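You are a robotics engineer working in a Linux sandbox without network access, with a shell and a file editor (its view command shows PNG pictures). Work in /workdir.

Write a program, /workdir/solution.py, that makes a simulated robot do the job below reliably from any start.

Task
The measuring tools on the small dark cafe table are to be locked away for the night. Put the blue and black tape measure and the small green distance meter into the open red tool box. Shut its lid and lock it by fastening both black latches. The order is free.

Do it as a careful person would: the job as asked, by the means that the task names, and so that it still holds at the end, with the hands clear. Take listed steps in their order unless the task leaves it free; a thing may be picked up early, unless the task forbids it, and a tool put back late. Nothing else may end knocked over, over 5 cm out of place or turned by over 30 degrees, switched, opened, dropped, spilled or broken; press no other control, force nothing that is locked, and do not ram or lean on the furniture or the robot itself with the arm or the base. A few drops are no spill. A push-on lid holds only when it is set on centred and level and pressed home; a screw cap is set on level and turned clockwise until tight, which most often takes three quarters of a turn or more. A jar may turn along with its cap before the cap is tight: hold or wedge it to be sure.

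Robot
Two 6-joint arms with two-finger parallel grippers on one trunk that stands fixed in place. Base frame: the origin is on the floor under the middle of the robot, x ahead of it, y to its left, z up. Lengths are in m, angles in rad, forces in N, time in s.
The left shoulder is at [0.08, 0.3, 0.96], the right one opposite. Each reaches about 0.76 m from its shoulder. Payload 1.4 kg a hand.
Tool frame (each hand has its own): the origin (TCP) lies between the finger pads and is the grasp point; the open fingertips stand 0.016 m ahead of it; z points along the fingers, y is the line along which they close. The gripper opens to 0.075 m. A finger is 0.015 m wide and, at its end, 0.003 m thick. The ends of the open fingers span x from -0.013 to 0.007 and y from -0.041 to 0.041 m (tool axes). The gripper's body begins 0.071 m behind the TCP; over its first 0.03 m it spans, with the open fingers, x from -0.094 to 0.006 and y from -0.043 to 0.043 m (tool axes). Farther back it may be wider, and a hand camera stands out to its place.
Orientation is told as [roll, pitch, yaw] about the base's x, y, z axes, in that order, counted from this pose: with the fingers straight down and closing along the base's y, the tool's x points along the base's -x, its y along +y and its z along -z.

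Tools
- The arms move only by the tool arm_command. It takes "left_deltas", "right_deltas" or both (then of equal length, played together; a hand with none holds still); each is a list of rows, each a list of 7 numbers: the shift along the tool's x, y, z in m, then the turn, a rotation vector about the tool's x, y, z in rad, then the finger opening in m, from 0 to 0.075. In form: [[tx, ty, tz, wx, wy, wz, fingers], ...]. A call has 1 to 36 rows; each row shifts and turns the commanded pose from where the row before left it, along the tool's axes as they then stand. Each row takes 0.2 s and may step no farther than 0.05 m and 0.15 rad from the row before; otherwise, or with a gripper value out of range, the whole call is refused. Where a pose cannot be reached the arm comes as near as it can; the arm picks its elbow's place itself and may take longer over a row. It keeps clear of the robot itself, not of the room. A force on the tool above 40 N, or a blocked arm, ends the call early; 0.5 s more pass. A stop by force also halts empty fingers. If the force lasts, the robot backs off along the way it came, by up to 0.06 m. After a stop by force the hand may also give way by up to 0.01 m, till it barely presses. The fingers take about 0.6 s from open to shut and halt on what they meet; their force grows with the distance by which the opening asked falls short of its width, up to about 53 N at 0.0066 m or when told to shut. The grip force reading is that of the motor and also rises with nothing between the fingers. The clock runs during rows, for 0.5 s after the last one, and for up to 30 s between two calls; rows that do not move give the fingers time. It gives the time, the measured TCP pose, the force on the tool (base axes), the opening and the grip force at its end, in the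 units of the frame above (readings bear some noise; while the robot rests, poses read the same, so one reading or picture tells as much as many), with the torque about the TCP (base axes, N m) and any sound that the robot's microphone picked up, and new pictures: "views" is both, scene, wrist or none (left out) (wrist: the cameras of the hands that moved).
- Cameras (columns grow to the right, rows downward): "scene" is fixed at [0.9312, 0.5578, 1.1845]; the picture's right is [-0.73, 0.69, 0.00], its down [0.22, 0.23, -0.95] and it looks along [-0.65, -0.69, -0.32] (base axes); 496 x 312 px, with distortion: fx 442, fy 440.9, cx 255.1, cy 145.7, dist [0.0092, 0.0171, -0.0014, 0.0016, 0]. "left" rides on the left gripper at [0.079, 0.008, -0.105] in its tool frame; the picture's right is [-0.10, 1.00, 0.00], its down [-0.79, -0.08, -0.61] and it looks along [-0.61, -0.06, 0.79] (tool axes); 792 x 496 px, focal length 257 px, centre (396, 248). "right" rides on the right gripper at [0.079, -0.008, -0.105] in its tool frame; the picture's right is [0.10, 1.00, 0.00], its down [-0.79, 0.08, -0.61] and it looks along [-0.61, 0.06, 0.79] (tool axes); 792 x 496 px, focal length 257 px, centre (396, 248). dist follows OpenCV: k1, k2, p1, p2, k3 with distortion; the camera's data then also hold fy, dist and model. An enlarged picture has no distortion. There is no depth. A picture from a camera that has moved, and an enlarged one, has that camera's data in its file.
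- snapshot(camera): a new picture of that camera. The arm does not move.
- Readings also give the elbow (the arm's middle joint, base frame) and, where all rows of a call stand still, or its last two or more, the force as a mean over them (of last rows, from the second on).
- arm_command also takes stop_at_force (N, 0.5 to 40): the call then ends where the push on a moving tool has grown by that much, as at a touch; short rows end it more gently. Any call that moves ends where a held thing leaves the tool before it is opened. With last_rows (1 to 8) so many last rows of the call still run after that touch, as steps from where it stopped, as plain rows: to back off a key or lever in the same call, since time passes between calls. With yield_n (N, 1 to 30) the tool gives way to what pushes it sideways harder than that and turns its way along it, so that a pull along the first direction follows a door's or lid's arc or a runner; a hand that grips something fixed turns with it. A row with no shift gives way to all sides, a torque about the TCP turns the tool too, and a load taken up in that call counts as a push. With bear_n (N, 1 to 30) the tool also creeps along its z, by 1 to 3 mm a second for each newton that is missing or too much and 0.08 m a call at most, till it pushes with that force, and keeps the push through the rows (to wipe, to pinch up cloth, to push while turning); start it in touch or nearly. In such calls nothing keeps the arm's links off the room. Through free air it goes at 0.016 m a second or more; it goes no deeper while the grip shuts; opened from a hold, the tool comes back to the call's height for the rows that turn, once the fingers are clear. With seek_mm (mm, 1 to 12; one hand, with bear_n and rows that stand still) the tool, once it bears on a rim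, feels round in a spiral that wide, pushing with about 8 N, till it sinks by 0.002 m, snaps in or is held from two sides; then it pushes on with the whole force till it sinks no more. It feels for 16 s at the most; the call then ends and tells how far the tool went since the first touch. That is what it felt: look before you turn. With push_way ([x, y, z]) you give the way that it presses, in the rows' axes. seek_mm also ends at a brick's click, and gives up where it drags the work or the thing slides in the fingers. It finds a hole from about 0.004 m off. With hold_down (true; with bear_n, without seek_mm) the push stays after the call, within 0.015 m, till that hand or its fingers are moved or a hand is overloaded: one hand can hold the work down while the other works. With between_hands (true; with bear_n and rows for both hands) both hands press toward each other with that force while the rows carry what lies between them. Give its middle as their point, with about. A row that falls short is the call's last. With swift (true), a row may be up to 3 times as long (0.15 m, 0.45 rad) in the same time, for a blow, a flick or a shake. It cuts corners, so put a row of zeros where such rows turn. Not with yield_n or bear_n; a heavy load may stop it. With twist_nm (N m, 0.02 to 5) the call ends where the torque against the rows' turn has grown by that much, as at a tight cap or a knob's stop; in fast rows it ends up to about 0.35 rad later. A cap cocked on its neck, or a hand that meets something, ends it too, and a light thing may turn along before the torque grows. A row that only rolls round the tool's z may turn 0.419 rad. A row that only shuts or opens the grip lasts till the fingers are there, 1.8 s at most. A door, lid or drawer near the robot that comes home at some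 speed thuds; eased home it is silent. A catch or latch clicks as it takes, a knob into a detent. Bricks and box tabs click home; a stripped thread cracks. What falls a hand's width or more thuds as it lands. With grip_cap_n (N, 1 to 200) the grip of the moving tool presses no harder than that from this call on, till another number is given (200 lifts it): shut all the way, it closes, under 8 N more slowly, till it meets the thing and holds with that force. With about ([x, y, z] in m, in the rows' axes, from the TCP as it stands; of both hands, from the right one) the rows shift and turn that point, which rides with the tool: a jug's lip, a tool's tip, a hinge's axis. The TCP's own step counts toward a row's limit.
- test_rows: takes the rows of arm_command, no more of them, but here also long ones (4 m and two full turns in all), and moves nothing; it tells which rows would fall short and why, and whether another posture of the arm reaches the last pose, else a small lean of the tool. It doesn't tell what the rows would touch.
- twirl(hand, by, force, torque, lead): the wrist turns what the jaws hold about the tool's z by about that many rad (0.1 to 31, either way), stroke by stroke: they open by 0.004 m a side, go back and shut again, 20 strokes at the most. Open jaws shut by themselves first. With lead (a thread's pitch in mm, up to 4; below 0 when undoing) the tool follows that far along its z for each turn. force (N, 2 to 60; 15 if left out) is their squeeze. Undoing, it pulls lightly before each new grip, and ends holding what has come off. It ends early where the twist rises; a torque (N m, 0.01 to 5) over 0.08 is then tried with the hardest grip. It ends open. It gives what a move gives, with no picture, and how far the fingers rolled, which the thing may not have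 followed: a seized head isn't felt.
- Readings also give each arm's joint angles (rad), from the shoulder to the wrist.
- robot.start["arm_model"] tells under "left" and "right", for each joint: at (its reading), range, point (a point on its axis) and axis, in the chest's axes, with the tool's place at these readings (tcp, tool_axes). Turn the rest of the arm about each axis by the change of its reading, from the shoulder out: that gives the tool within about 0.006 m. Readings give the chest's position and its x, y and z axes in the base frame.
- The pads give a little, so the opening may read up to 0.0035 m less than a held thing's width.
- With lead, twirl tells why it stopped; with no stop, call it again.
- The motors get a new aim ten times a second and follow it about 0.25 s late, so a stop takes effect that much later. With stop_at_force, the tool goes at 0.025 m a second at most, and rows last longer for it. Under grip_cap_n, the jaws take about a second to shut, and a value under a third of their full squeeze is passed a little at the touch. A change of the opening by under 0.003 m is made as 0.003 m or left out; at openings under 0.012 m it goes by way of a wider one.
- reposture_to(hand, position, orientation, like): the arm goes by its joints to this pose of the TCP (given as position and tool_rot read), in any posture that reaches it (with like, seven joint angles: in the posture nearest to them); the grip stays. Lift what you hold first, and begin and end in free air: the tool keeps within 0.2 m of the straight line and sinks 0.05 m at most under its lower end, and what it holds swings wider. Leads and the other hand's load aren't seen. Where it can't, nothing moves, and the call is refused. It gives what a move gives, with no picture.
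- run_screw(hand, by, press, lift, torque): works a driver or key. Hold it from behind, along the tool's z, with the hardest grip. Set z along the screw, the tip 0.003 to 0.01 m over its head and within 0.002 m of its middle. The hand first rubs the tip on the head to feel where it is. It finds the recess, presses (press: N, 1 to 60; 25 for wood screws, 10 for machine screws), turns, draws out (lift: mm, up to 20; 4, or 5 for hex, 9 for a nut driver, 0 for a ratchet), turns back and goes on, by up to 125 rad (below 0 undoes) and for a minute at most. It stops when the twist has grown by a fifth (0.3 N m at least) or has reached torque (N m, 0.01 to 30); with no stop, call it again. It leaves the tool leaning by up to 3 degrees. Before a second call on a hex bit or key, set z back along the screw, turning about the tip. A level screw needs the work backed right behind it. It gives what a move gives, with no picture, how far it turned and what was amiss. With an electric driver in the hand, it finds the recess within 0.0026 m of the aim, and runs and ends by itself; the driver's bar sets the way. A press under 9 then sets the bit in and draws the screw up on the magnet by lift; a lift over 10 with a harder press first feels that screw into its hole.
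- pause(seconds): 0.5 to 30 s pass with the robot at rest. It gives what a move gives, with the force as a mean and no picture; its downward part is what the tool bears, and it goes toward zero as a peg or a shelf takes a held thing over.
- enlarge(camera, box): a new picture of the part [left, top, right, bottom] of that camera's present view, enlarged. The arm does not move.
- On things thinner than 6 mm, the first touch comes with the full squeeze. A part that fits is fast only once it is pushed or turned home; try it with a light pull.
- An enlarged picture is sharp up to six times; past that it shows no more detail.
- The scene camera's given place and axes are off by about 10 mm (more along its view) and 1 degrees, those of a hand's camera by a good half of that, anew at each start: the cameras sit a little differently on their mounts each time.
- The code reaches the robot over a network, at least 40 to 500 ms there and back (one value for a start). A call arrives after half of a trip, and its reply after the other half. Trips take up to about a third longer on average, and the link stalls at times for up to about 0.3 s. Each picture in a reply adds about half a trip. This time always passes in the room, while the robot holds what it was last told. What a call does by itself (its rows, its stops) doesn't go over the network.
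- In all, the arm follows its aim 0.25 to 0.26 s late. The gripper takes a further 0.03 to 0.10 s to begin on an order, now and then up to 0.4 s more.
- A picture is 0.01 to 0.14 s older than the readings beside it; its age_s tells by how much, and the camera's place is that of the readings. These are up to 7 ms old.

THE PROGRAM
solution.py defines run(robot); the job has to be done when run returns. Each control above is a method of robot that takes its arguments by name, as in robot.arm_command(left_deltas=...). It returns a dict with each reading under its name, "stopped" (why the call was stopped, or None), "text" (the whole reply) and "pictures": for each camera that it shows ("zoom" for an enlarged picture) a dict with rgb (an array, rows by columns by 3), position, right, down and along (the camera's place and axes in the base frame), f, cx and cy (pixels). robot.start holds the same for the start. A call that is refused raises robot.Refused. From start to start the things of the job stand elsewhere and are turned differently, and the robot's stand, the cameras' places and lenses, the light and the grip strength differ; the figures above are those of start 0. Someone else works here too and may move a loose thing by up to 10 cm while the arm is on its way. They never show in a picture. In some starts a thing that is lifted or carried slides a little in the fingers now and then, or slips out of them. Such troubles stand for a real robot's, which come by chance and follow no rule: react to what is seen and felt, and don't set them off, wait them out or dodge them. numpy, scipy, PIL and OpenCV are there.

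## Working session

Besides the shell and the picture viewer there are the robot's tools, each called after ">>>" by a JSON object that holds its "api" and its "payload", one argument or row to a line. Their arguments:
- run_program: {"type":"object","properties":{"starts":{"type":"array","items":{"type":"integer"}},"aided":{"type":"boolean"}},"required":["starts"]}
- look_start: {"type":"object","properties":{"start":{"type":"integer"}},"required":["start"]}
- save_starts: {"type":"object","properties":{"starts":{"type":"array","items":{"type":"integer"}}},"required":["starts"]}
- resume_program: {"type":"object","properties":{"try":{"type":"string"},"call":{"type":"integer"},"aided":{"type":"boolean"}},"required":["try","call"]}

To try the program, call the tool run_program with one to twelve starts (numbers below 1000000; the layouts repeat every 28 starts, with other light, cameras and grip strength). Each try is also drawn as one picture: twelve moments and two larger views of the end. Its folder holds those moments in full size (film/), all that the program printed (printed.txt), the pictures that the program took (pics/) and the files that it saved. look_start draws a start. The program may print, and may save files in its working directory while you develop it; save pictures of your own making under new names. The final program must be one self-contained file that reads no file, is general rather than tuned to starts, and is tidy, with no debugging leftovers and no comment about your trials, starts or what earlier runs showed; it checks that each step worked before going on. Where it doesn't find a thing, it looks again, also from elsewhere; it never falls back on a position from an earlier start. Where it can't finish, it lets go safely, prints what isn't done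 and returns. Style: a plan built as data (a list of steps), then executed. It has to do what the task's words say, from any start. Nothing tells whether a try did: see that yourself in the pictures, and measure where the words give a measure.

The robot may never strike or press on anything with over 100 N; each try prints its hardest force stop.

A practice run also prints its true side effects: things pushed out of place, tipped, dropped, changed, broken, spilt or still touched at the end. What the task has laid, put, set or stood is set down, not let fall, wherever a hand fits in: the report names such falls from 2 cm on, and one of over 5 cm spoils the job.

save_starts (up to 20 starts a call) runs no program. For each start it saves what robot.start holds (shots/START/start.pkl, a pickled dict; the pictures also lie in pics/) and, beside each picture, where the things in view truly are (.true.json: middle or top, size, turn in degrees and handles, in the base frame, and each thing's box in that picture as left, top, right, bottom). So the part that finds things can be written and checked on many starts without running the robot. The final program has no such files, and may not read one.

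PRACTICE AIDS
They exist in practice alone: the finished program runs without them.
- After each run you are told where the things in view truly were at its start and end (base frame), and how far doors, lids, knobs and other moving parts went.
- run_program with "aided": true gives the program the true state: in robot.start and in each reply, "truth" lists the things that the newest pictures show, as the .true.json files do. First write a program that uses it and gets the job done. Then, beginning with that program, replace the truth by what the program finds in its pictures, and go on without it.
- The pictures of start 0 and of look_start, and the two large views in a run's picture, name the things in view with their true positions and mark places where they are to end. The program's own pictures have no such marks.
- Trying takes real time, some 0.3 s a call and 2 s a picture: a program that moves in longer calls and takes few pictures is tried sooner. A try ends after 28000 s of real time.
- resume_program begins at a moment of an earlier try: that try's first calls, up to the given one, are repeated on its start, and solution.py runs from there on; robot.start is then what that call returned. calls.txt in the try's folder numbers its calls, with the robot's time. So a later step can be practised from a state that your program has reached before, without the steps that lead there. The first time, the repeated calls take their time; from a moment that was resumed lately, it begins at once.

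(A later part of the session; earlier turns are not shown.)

View /workdir/dev/m.png

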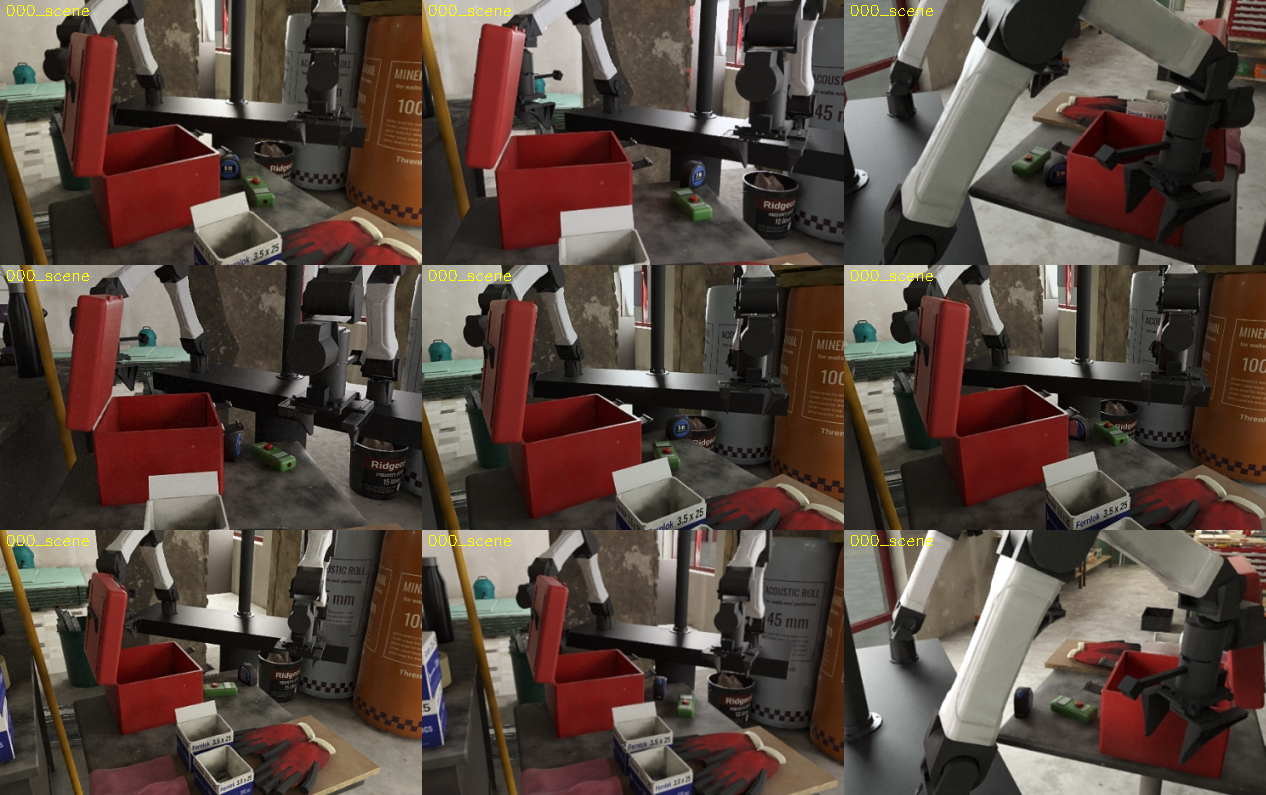

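```bash
cd /workdir && cat src/c_sight.py
```

```text
# ---------------------------------------------------------------- pictures

HANDS = ('left', 'right')
NEAR = 0.01


def colour_maps(rgb):
    """How surely each pixel is red, green or blue (0 to 1), and how strong and how pure its red is."""
    r, g, b = cv2.GaussianBlur(rgb.astype(np.float32), (0, 0), 0.7).transpose(2, 0, 1)
    red = (r - np.maximum(g, b) - 1.5 * np.maximum(g - b, 0)) / (r + 25)
    green = (g - np.maximum(0.6 * r + 0.4 * b, b)) / (g + 25)
    blue = (b - g - 0.3 * np.maximum(r - g, 0)) / (b + 25)
    return {'red': np.clip((red - 0.17) / 0.15, 0, 1), 'green': np.clip((green - 0.05) / 0.07, 0, 1),
            'blue': np.clip((blue - 0.06) / 0.13, 0, 1), 'redness': r - (g + b) / 2,
            'purity': (r - np.maximum(g, b)) / (r + 8)}


def sample(image, pixels):
    pixels = pixels.astype(np.float32)
    return cv2.remap(image, pixels[..., 0], pixels[..., 1], cv2.INTER_LINEAR,
                     borderMode=cv2.BORDER_REPLICATE)


class Lens:
    """A pinhole camera with a picture of a given size; points are in its own frame."""

    def __init__(self, focal, centre, shape):
        self.focal, self.centre, self.shape = focal, np.array(centre, float), tuple(shape)
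        self.matrix = np.array([[focal, 0, centre[0]], [0, focal, centre[1]], [0, 0, 1]])

    def smaller(self, factor):
        return Lens(self.focal / factor, (self.centre + 0.5) / factor - 0.5,
                    [size // factor for size in self.shape])

    def pixels(self, points):
        return points[..., :2] / np.maximum(points[..., 2:], NEAR) * self.focal + self.centre

    def rays(self, pixels):
        flat = (np.asarray(pixels, float) - self.centre) / self.focal
        return np.concatenate([flat, np.ones(flat.shape[:-1] + (1,))], -1)

    def holds(self, pixels, border=0):
        return ((pixels >= border) & (pixels <= np.array(self.shape[::-1]) - 1 - border)).all(-1)

    def canvas(self):
        return np.zeros(self.shape, np.uint8)

    def paint(self, canvas, solid, frame, value=1):
        """Fill the outline of that part of a solid which lies before the lens."""
        points = carry(frame, solid.corners)
        if points[:, 2].min() < NEAR:
            a, b = carry(frame, solid.ends[:, 0]), carry(frame, solid.ends[:, 1])
            cut = (a[:, 2] < NEAR) != (b[:, 2] < NEAR)
            a, b = a[cut], b[cut]
            points = np.vstack([points[points[:, 2] >= NEAR],
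                                a + (b - a) * ((NEAR - a[:, 2]) / (b[:, 2] - a[:, 2]))[:, None]])
        if len(points) > 2:
            outline = cv2.convexHull((self.pixels(points) * 16).astype(np.int32))
            cv2.fillConvexPoly(canvas, outline, int(value), shift=4)

    def paint_balls(self, canvas, centres, radii):
        coarse, distances = self.smaller(4), np.linalg.norm(centres, axis=1)
        ahead = (centres[:, 2] > 0) & (distances > radii)
        if ahead.any():
            rays = unit(coarse.rays(np.mgrid[:coarse.shape[1], :coarse.shape[0]].T)).astype(np.float32)
            cones = centres[ahead] / np.sqrt(distances[ahead] ** 2 - radii[ahead] ** 2)[:, None]
            hit = ((rays @ cones.T.astype(np.float32)).max(-1) > 1).astype(np.uint8)
            canvas |= cv2.resize(hit, self.shape[::-1], interpolation=cv2.INTER_NEAREST)


class Picture:
    """One picture, free of distortion, with the arms' readings that go with it."""

    def __init__(self, camera, data, joints, openings):
        self.camera, self.joints, self.openings = camera, joints, openings
        self.rgb = np.ascontiguousarray(data['rgb'])
        self.lens = Lens(data['f'], (data['cx'] - 0.5, data['cy'] - 0.5), self.rgb.shape[:2])
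        if data.get('dist') is not None:
            bent = self.lens.matrix.copy()
            bent[1, 1] = data.get('fy', data['f'])
            self.rgb = cv2.undistort(self.rgb, bent, np.array(data['dist']), None, self.lens.matrix)
        axes = Rotation.from_matrix(np.c_[data['right'], data['down'], data['along']]).as_matrix()
        self.told = pose(data['position'], axes)
        self.maps = colour_maps(self.rgb)
        self.eye, self.fitted, self.at_odds = None, False, False

    def red_edges(self, pixels, outward, reach):
        """How far along each outward direction the red ends, and whether it does."""
        steps = np.arange(-reach - 5, reach + 5.1, 0.5)
        line = pixels[:, None] + outward[:, None] * steps[:, None]
        drop = ndimage.correlate1d(sample(self.maps['red'], line), np.r_[[1] * 8, 0, [-1] * 8] / 8, 1,
                                   mode='nearest') * (np.abs(steps) <= reach)
        rows, best = np.arange(len(pixels)), np.argmax(drop - 0.3 * np.abs(steps) / reach, 1)
        round_it = (best[:, None] + np.arange(-7, 6)).clip(1, len(steps) - 2)
        redness = sample(self.maps['redness'], line)
        fall = np.maximum(redness[rows[:, None], round_it - 1] - redness[rows[:, None], round_it + 1], 0)
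        fall = np.maximum(fall - 0.4 * fall.max(1, keepdims=True), 0) + 1e-6
        return (fall * steps[round_it]).sum(1) / fall.sum(1), drop[rows, best] > 0.6

    def contrast(self):
        level = np.log(cv2.GaussianBlur(self.rgb.astype(np.float32), (0, 0), 0.8) + 20)
        return np.sqrt((cv2.Sobel(level, -1, 1, 0) ** 2 + cv2.Sobel(level, -1, 0, 1) ** 2).sum(2))


class CloseUp:
    """A small square view round a point of a picture, against which poses of a shape are tried."""

    def __init__(self, picture, point, span, grain):
        ahead = point - picture.eye[:3, 3]
        self.depth, size = np.linalg.norm(ahead), int(span / grain)
        across = unit(np.cross(picture.eye[:3, 1], ahead))
        self.eye = pose(picture.eye[:3, 3], np.c_[across, np.cross(unit(ahead), across), unit(ahead)])
        self.lens = Lens(self.depth / grain, ((size - 1) / 2,) * 2, (size, size))
        self.rays = self.lens.rays(np.mgrid[:size, :size].T) @ self.eye[:3, :3].T
        local = self.rays @ picture.eye[:3, :3]
        self.maps, self.pixels = picture.maps, picture.lens.pixels(local)
        self.shown = picture.lens.holds(self.pixels, 2) & (local[..., 2] > NEAR)
        self.layers = self.colour = self.worth = None

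    def depths(self, solid, frame):
        """How far off each pixel shows a solid; infinite where it doesn't."""
        eye, rays = spot(inverse(frame), self.eye[:3, 3]), self.rays.reshape(-1, 3) @ frame[:3, :3]
        return solid.entry(eye, rays).reshape(self.shown.shape)

    def seek(self, layers, colour):
        """Look for a shape by its colour."""
        self.layers, self.colour = layers, colour * self.shown
        self.worth = ((1 - 2 * colour) * self.shown).astype(np.float32)

    def seek_before_red(self, solids):
        """Look for solids by their whole outline, where all else that is shown is red."""
        purity = sample(self.maps['purity'], self.pixels)
        usual = max(0.3, np.percentile(purity[self.shown], 80)) if self.shown.any() else 1.0
        self.seek(lambda eye: [(solid, True) for solid in solids], np.clip((0.76 - purity / usual) / 0.25, 0, 1))

    def drawn(self, place):
        seen, canvas = inverse(self.eye) @ place, self.lens.canvas()
        for solid, coloured in self.layers(inverse(seen)[:3, 3]):
            self.lens.paint(canvas, solid, seen, coloured)
        return canvas

    def costs(self, places):
        return np.array([cv2.sumElems(self.worth * self.drawn(place))[0] for place in places])

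    def shown_share(self, place):
        canvas = self.drawn(place)
        return (canvas * self.shown).sum() / max(canvas.sum(), 1)

    def agreement(self, place):
        """The overlap of the drawn colour with the seen, and how much of it shows, in square mm."""
        canvas = self.drawn(place) * self.shown
        nearby = cv2.dilate(canvas, np.ones((15, 15), np.uint8))
        both = (canvas * self.colour).sum()
        grain = np.linalg.norm(place[:3, 3] - self.eye[:3, 3]) / self.lens.focal * 1000
        return 2 * both / max(canvas.sum() + (nearby * self.colour).sum(), 1), canvas.sum() * grain ** 2


# A finger's outline as its hand's camera sees it: x, thickness and z in the tool frame.
FINGER_OUTLINE = np.array([
    (11.7, 19.6, -58.9), (8.1, 21.8, -50.8), (6.4, 17.5, -35.5), (7.1, 10.9, -22.0),
    (6.4, 7.0, -10.5), (5.0, 4.5, 9.6), (7.0, 1.0, 14.5), (3.5, -0.3, 14.9), (-5.9, 0.1, 15.6),
    (-20.6, 0.2, -2.0), (-41.0, 1.3, -26.6)]) / 1000
MOUNT_DOUBT = np.array([0.004, 0.004, 0.008, 0.007, 0.007, 0.007])


def mount_error(pictures, mount):
    """How a hand's camera sits off its told mount, from its own open fingers; None if unclear."""
    lens, contrast = pictures[0].lens, np.median([p.contrast() for p in pictures], 0)
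    x, thick, z = FINGER_OUTLINE.T
    corners = np.array([np.c_[x, side * (WIDE / 2 + thick), z] for side in (-1, 1)])
    runs = np.diff(corners, axis=1)
    points = np.concatenate([corners[:, :-1] + t * runs for t in (0.17, 0.5, 0.83)]).reshape(-1, 3)
    runs = np.concatenate([runs] * 3).reshape(-1, 3)
    shifts = np.mgrid[-13:14, -13:14, -30:31:2].reshape(3, -1).T / 1000
    soft = cv2.GaussianBlur(np.minimum(contrast, 0.8), (0, 0), 1.0)
    fit = sample(soft, lens.pixels(carry(inverse(mount), points) - shifts[:, None])).mean(1)
    error = np.r_[shifts[np.argmax(fit - 0.004 * ((shifts / MOUNT_DOUBT[:3]) ** 2).sum(1))], 0, 0, 0]
    usual = 4 * MOUNT_DOUBT

    def seen(six, where=points):
        return lens.pixels(carry(inverse(mount @ nudge(six)), where))

    for reach in (4, 2.5):
        pixels = seen(error)
        across = unit(seen(error, points + 0.01 * runs) - pixels)[:, ::-1] * (1, -1)
        steps = np.arange(-reach, reach + 0.1, 0.25)
        line = sample(contrast, pixels[:, None] + across[:, None] * steps[:, None])
        best = np.argmax(np.minimum(line, 1.5) * (1 - 0.3 * np.abs(steps) / reach) + 0.01 * line, 1)
        found = (line[np.arange(len(best)), best] > 0.25) & (np.abs(steps[best]) < reach)
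        edges = pixels + across * steps[best][:, None]
        result = least_squares(
            lambda z: np.r_[((seen(z * usual) - edges) * across).sum(1) * found / 0.7, z],
            error / usual, loss='cauchy')
        error = result.x * usual
    return error if (found & (np.abs(result.fun[:-6]) < 1.5)).mean() > 0.6 else None


# ---------------------------------------------------------------- what is known of the scene

BOX, LID, SCENE, PLAY = slice(0, 4), 4, slice(5, 11), slice(11, 17)
ARM = {'left': slice(17, 29), 'right': slice(29, 41)}
MOUNT = {'left': slice(41, 47), 'right': slice(47, 53)}
Fit = namedtuple('Fit', 'share marks surprise state spread')
NO_FIT = Fit(0.0, 0, 0.0, None, None)
# The part of the table, in the box's frame, on which the things are looked for.
TABLE_X, TABLE_Y = (-0.15, 0.43), (-0.27, 0.22)
OUTLINE_AREA = 1200


class World:
    """A Kalman filter over the box, its lid and the errors of both arms and all three cameras.

    The red box is the landmark: each picture of its outline corrects all of these together.
    """

    def __init__(self, start):
        self.chains = {h: Chain(start['arm_model'][h], np.array(start['chest position'])) for h in HANDS}
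        self.state, doubt = np.zeros(53), np.zeros(53)
        doubt[BOX], doubt[LID] = (0.04, 0.04, 0.03, 0.15), 0.1
        doubt[SCENE] = (0.008, 0.008, 0.014, 0.014, 0.014, 0.014)
        for hand in HANDS:
            doubt[ARM[hand]] = (0.012, 0.012, 0.012, 0.012, 0.012, 0.004,
                                0.02, 0.02, 0.02, 0.05, 0.025, 0.025)
            doubt[MOUNT[hand]] = MOUNT_DOUBT
        self.spread, self.first_doubt = np.diag(doubt ** 2), doubt
        self.latches = {-1: LATCH_OPEN, 1: LATCH_OPEN}
        self.things = [tape_measure(), distance_meter()]
        self.portraits = {hand: [] for hand in HANDS}
        own = [picture for picture in self.pictures(start) if picture.camera in HANDS]
        self.lenses = {picture.camera: picture.lens for picture in own}
        self.mounts = {picture.camera: self.told_mount(picture) for picture in own}

    def box(self, state=None):
        state = self.state if state is None else state
        return pose(state[..., :3], about(Z, state[..., 3]))

    @property
    def lid(self):
        return self.state[LID]

    def arm(self, hand, state=None):
        state = self.state if state is None else state
        return TrueChain(self.chains[hand], state[..., ARM[hand]])

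    def pictures(self, reply):
        joints = {h: np.array(reply[h + '_joint angles'])[self.chains[h].used] for h in HANDS}
        openings = {h: reply[h + '_opening'] for h in HANDS}
        return [Picture(camera, data, joints, openings) for camera, data in reply['pictures'].items()]

    def told_mount(self, picture):
        return inverse(self.chains[picture.camera].forward(picture.joints[picture.camera])) @ picture.told

    def mount(self, picture, state):
        return self.told_mount(picture) @ nudge(state[..., MOUNT[picture.camera]])

    def eye(self, picture, state):
        """Where the picture's camera truly was."""
        if picture.camera not in HANDS:
            return picture.told @ nudge(state[..., SCENE])
        tool = self.arm(picture.camera, state).forward(picture.joints[picture.camera])
        return tool @ nudge(state[..., PLAY]) @ self.mount(picture, state)

    def robot_mask(self, picture, lens, eye, depth=np.inf):
        """The pixels that the robot covers nearer than depth, for a lens at the picture's eye."""
        mask, back = lens.canvas(), inverse(eye)
        for hand in HANDS:
            arm, q, opening = self.arm(hand), picture.joints[hand], picture.openings[hand]
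            body = Body(arm, opening, upper_arm=True)
            centres = carry(back, body.placed(q))
            shown = np.linalg.norm(centres, axis=1) < depth
            if hand == picture.camera:
                shown &= body.link < 5
                margin = 0.002 + 1.2 * math.sqrt(np.diag(self.spread)[MOUNT[hand]][:3].max())
                tool = back @ picture.eye @ inverse(self.mount(picture, self.state))
                parts = [np.vstack(finger_corners(opening, side)) for side in (-1, 1)]
                parts.append(block_points((-0.094, -0.062, -0.085), (0.008, 0.062, -0.056), 1.0))
                for part in parts:
                    grown = part[:, None] + margin * np.vstack([np.eye(3), -np.eye(3)])
                    lens.paint(mask, Solid(grown.reshape(-1, 3)), tool)
            lens.paint_balls(mask, centres[shown], body.radii[shown] + 0.012)
        return mask

    def red_parts(self, state):
        return [(BOX_BODY, np.eye(4)), (LID_BODY, lid_frame(state[LID]))]

    def red_fit(self, picture, mask, factor):
        """A cost for states: minus the pixels of red, less those of other colours, in the box."""
        lens = picture.lens.smaller(factor)
        worth = 0.6 * (1 - picture.maps['red']) * (mask == 0) - picture.maps['red']
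        worth = cv2.resize(worth, lens.shape[::-1], interpolation=cv2.INTER_AREA)
< truncated lines 294-326 >
...i]
        found = [search(cost, guess, (0.02, 0.02, 0.015, 0.08, 0.04), 12)
                 for _, guess in sorted(found, key=lambda f: f[0])[:3]]
        fits = [self.fit_outline(picture, states(guess[None])[0], self.spread) for _, guess in found]
        return self.adopt(picture, max(fits, key=lambda fit: fit.share, default=NO_FIT))

    def outline_marks(self, picture, mask, state):
        """Points of the box's outline that the picture can show: on which part, where, which way."""
        seen = inverse(self.eye(picture, state)) @ self.box(state)
        parts = self.red_parts(state)
        others = [(LATCH_BODY, latch_frame(*latch)) for latch in self.latches.items()]
        others += [(thing.body, inverse(self.box(state)) @ thing.pose) for thing in self.things
                   if thing.pose is not None and not self.is_packed(thing)]
        marks = []
        for k, (solid, frame) in enumerate(parts):
            points, outward = solid.outline(inverse(seen @ frame)[:3, 3], 0.008)
            ahead = carry(seen @ frame, points)
            pixels = picture.lens.pixels(ahead)
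            shown = (ahead[:, 2] > 0.03) & picture.lens.holds(pixels, 5)
            shown[shown] = mask[tuple(pixels[shown, ::-1].astype(int).T)] == 0
            for other, other_frame in [parts[1 - k]] + others:
                eye = inverse(seen @ other_frame)[:3, 3]
                for step in (0.006, -0.003):
                    rays = carry(inverse(other_frame) @ frame, points + step * outward) - eye
                    shown &= np.isinf(other.entry(eye, rays))
            across = unit((outward @ (seen @ frame)[:3, :3].T)[:, :2])
            marks.append((np.full(shown.sum(), k), points[shown], across[shown]))
        return [np.concatenate(column) for column in zip(*marks)]

    def mark_pixels(self, picture, states, part, points):
        seen = inverse(self.eye(picture, states)) @ self.box(states)
        on_lid = carry(seen @ lid_frame(states[:, LID]), points)
        return picture.lens.pixels(np.where(part[:, None] == 1, on_lid, carry(seen, points)))

    def fit_outline(self, picture, before, spread):
        """A state, corrected by the box's outline in a picture."""
        picture.eye = self.eye(picture, before)
        depth = np.linalg.norm(spot(self.box(before), 0.2 * Z) - picture.eye[:3, 3])
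        mask = self.robot_mask(picture, picture.lens, picture.eye, depth + 0.05)
        spread = spread.copy()
        spread[PLAY, PLAY] = np.diag(np.repeat([0.0015, 0.004], 3) ** 2)
        steps = np.vstack([np.zeros(len(before)), 1e-6 * np.eye(len(before))])
        state = before + self.rough_step(picture, mask, before + steps, spread)
        for reach in (14, 8, 5, 3, 3):
            part, points, across = self.outline_marks(picture, mask, state)
            if len(part) < 25:
                return NO_FIT
            pixels = self.mark_pixels(picture, state + steps, part, points)
            slopes = ((pixels[1:] - pixels[0]) * across).sum(2).T / 1e-6
            misses, found = picture.red_edges(pixels[0], across, reach)
            misses, left = misses + slopes @ (state - before), np.zeros(len(part))
            for _ in range(5):
                weights = found / (1 + (left / max(0.6, reach / 5)) ** 2) / max(1.0, reach / 4) ** 2
                after = np.linalg.solve(np.eye(len(state)) + spread @ (slopes.T * weights) @ slopes, spread)
                step = after @ slopes.T @ (weights * misses)
                left = misses - slopes @ step
            state = before + step
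        surprise = step @ np.linalg.solve(spread, step)
        picture.note = (len(part), (found & (np.abs(left) < 1.2)).mean(), surprise)
        share = ((found & (np.abs(left) < 1.2)).sum() - 6) / len(part)
        return Fit(share * (surprise < 40), len(part), surprise, state, (after + after.T) / 2)

    def adopt(self, picture, fit):
        """Take over a fit's state if it is good, and tell whether; the things keep their places by the box."""
        picture.fitted = fit.share > 0.53
        picture.at_odds = fit.marks > 60 and (not picture.fitted or fit.surprise > 15)
        picture.eye = self.eye(picture, fit.state if picture.fitted else self.state)
        if not picture.fitted:
            return False
        for thing in self.things:
            if thing.pose is not None:
                thing.pose = self.box(fit.state) @ inverse(self.box()) @ thing.pose
        self.state, self.spread = fit.state, fit.spread
        self.state[PLAY], self.spread[PLAY], self.spread[:, PLAY] = 0, 0, 0
        return True

    def rough_step(self, picture, mask, states, spread):
        """The change of the first state that best covers the red, where the doubt is wide."""
        seen = inverse(self.eye(picture, states)) @ self.box(states)
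        slopes = np.c_[six_of(inverse(seen[0]) @ seen[1:]), states[1:, LID] - states[0, LID]].T / 1e-6
        doubt = slopes @ spread @ slopes.T
        if np.diag(doubt)[3:].max() < 0.012 ** 2 and np.diag(doubt)[:3].max() < 0.005 ** 2:
            return 0.0
        gain = spread @ slopes.T @ np.linalg.solve(doubt, np.linalg.cholesky(doubt))
        fit = self.red_fit(picture, mask, 4)
        return gain @ search(lambda z: fit(states[0] + z @ gain.T) + 3 * (z ** 2).sum(1),
                             np.zeros(7), np.full(7, 1.3), 16)[1]

    def unsettled(self, shift, lid_angle=None, lid_doubt=0.1):
        """State and spread if the box was pushed by about so much, and the lid is now near an angle."""
        state, spread = self.state.copy(), self.spread.copy()
        spread[BOX, BOX] += np.diag([shift, shift, 0, 4.5 * shift]) ** 2
        if lid_angle is not None:
            state[LID], spread[LID], spread[:, LID] = lid_angle, 0, 0
            spread[LID, LID] = lid_doubt ** 2
        return state, spread

    def unsettle(self, shift, lid_angle=None):
        self.state, self.spread = self.unsettled(shift, lid_angle)

    def forget_arm(self, hand):
        self.portraits[hand] = []
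        for where in (ARM[hand], MOUNT[hand]):
            self.state[where], self.spread[where], self.spread[:, where] = 0, 0, 0
            self.spread[where, where] = np.diag(self.first_doubt[where] ** 2)

    def covers_better(self, picture, one, other):
        cost = self.red_fit(picture, self.robot_mask(picture, picture.lens, picture.eye), 4)
        return np.less(*cost(np.array([one.state, other.state])))

    def learn(self, picture):
        """Take in a picture; where the box isn't as expected, allow that it or its lid was moved."""
        hand = picture.camera
        if hand in HANDS and picture.openings[hand] > WIDE - 0.001 and len(self.portraits[hand]) < 3:
            self.portraits[hand].append(picture)
            if len(self.portraits[hand]) in (1, 3):
                self.learn_mount(hand)
        fit = self.fit_outline(picture, self.state, self.spread)
        flipped = LID_OPEN * (self.lid < LID_OPEN / 2)
        for shift, lid_angle, least_marks in ((0.005, flipped, 0), (0.04, self.lid, 90 * (hand in HANDS))):
            if fit.share < 0.72 and fit is not NO_FIT:
                other = self.fit_outline(picture, *self.unsettled(shift, lid_angle, 0.3))
                if (other.share > max(fit.share + 0.15, 0.6) and other.marks > least_marks
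                        and self.covers_better(picture, other, fit)):
                    fit = other
        return self.adopt(picture, fit)

    def learn_mount(self, hand):
        pictures, where = self.portraits[hand], MOUNT[hand]
        error = mount_error(pictures, self.told_mount(pictures[0]))
        if error is not None:
            noise = np.repeat([0.0015, 0.008], 3) * (2 if len(pictures) == 1 else 1)
            gain = self.spread[:, where] @ np.linalg.inv(self.spread[where, where] + np.diag(noise ** 2))
            self.state = self.state + gain @ (error - self.state[where])
            self.spread = self.spread - gain @ self.spread[where]

    def over_box(self, point):
        return np.abs(spot(inverse(self.box()), point)[:2]).max() < BOX_HALF

    def over_table(self, point):
        x, y, _ = spot(inverse(self.box()), point)
        return TABLE_X[0] < x < TABLE_X[1] and TABLE_Y[0] < y < TABLE_Y[1] and not self.over_box(point)

    def is_packed(self, thing):
        return (thing.pose is not None and self.over_box(thing.pose[:3, 3])
                and thing.pose[2, 3] < self.box()[2, 3] + BOX_HEIGHT - 0.04)

    def close_up(self, picture, thing, point, span, grain):
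        """A view round a point, in which to look for a thing: by its colour or, in the box, its outline."""
        view, box = CloseUp(picture, point, span, grain), self.box()
        view.shown &= self.robot_mask(picture, view.lens, view.eye, view.depth) == 0
        others = [(other.hull, other.pose) for other in self.things if other is not thing and other.pose is not None]
        others.append((LID_BLOCK, box @ lid_frame(self.lid)))
        if self.over_box(point):
            view.shown &= np.isfinite(view.depths(BOX_MOUTH, box))
            for solid, frame in others:
                view.shown &= np.isinf(view.depths(solid, frame))
            view.seek_before_red([thing.body])
            return view
        others += [(BOX_BLOCK, box)] + [(LATCH_BODY, box @ latch_frame(*latch)) for latch in self.latches.items()]
        for solid, frame in others + [(solid, np.eye(4)) for solid in TRUNK_BLOCKS]:
            view.shown &= view.depths(solid, frame) > view.depth
        view.seek(thing.layers, sample(picture.maps[thing.colour], view.pixels))
        return view

    def confirm(self, thing, picture):
        """Refine a thing's pose near where it was: True if it is there, False if not, None if hidden."""
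        view = self.close_up(picture, thing, thing.pose[:3, 3], 2 * thing.half[0] + 0.06, 0.0007)
        least_area = OUTLINE_AREA if self.is_packed(thing) else thing.least_area
        if view.agreement(thing.pose)[1] < least_area / 3:
            return None

        def places(x):
            return pose(thing.pose[:3, 3] + x * (1, 1, 0), about(Z, x[:, 2]) @ thing.pose[:3, :3])

        usual = np.array([0.005, 0.005, 0.08])
        best = search(lambda x: view.costs(places(x)) + 6 * ((x / usual) ** 2).sum(1),
                      np.zeros(3), 1.3 * usual, 12, 36)[1]
        place = places(best[None])[0]
        overlap, area = view.agreement(place)
        picture.note = (overlap, area)
        if overlap < (0.7 if area > 2 * least_area else 0.5) or area < least_area / 3:
            return None if overlap > 0.3 and area < least_area else False
        thing.pose, thing.plainly_seen = place, area > 2 * least_area
        return True

    def blob_spots(self, lens, eye, colour, height, least_area):
        """The points, at a height over the table, of a view's patches of colour; the largest first."""
        patches = cv2.morphologyEx((colour > 0.5).astype(np.uint8), cv2.MORPH_CLOSE, np.ones((5, 5), np.uint8))
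        _, _, sizes, middles = cv2.connectedComponentsWithStats(patches)
        for k in 1 + np.argsort(-sizes[1:, 4]):
            ray = eye[:3, :3] @ lens.rays(middles[k])
            depth = (self.box()[2, 3] + height - eye[2, 3]) / min(ray[2], -1e-6)
            if sizes[k, 4] * (1000 * depth / lens.focal) ** 2 > least_area:
                yield eye[:3, 3] + depth * ray

    def likely_spots(self, thing, picture):
        """Places where a picture shows the thing's colour on the table, or anything in the box."""
        spots = []
        for point in self.blob_spots(picture.lens, picture.eye, picture.maps[thing.colour], thing.half[2], 60):
            if self.over_table(point) and all(np.linalg.norm(point - other) > 0.03 for other in spots):
                spots.append(point)
        view = self.close_up(picture, thing, spot(self.box(), 0.03 * Z), 0.34, 0.002)
        inside = self.blob_spots(view.lens, view.eye, view.colour, thing.half[2], OUTLINE_AREA)
        return spots[:4] + [point for point in inside if self.over_box(point)][:2]

    def discover(self, thing, picture):
        """Search a picture for a thing, in any way that it may lie."""
        found = []
        for point in self.likely_spots(thing, picture):
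            view = self.close_up(picture, thing, point, 2 * thing.half[0] + 0.09, 0.0012)
            inside = self.over_box(point)
            for rest in thing.rests:
                def places(x):
                    return thing.resting(self.box()[2, 3] + WALL * inside, rest, *x.T)

                def cost(x):
                    return view.costs(places(x))

                tries = [search(cost, np.r_[point[:2], heading], (0.012, 0.012, 0.4), 7, 30)
                         for heading in np.arange(6) * np.pi / 3]
                worth, best = search(cost, min(tries, key=lambda t: t[0])[1], (0.003, 0.003, 0.1), 8, 30)
                place, upright = places(best), rest is thing.rests[0]
                overlap, area = view.agreement(place)
                picture.note = (overlap, area)
                least = (0.8, OUTLINE_AREA) if inside else (0.7, thing.least_area) if upright else (0.8, 1000)
                if (overlap > least[0] and area > least[1] and view.shown_share(place) > 0.55
                        and (inside or self.over_table(place[:3, 3]))):
                    found.append((worth * (1.15 if upright and not inside else 1), place, area))
                    if overlap > 0.85 and not inside:
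                        break
        if found:
            _, thing.pose, area = min(found, key=lambda f: f[0])
            thing.plainly_seen = area > 2 * thing.least_area
        return bool(found)

    def latch_view(self, picture, side):
        """A view of a latch before the red front of the shut box."""
        box = self.box()
        view = CloseUp(picture, spot(box @ latch_frame(side, 0.3), (0, 0, 0.02)), 0.1, 0.0004)
        behind = [np.isfinite(view.depths(solid, box @ frame)) for solid, frame in RED_FRONT]
        view.shown &= np.any(behind, 0) & (self.robot_mask(picture, view.lens, view.eye, view.depth) == 0)
        view.seek_before_red(LATCH_PARTS)
        return view

    def measure_latch(self, picture, side):
        """Take a latch's angle from a picture; tell whether it showed clearly."""
        view = self.latch_view(picture, side)

        def places(x):
            return self.box() @ shifted(latch_frame(side, x[:, 0]), x[:, 1:])

        def cost(x):
            return view.costs(places(x)) + 10 * ((x[:, 1:] / 0.0015) ** 2).sum(1)

        angles = np.outer(np.linspace(0, LATCH_OPEN, 15), (1, 0, 0, 0))
        best = search(cost, angles[np.argmin(cost(angles))], (0.08, 0.002, 0.002, 0.002), 20, 42)[1]
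        overlap, area = view.agreement(places(best[None])[0])
        picture.note = (overlap, area, np.degrees(best[0]), *best[1:] * 1000)
        if overlap < 0.8 or area < 300:
            return False
        self.latches[side] = max(best[0], 0.0)
        return True
```

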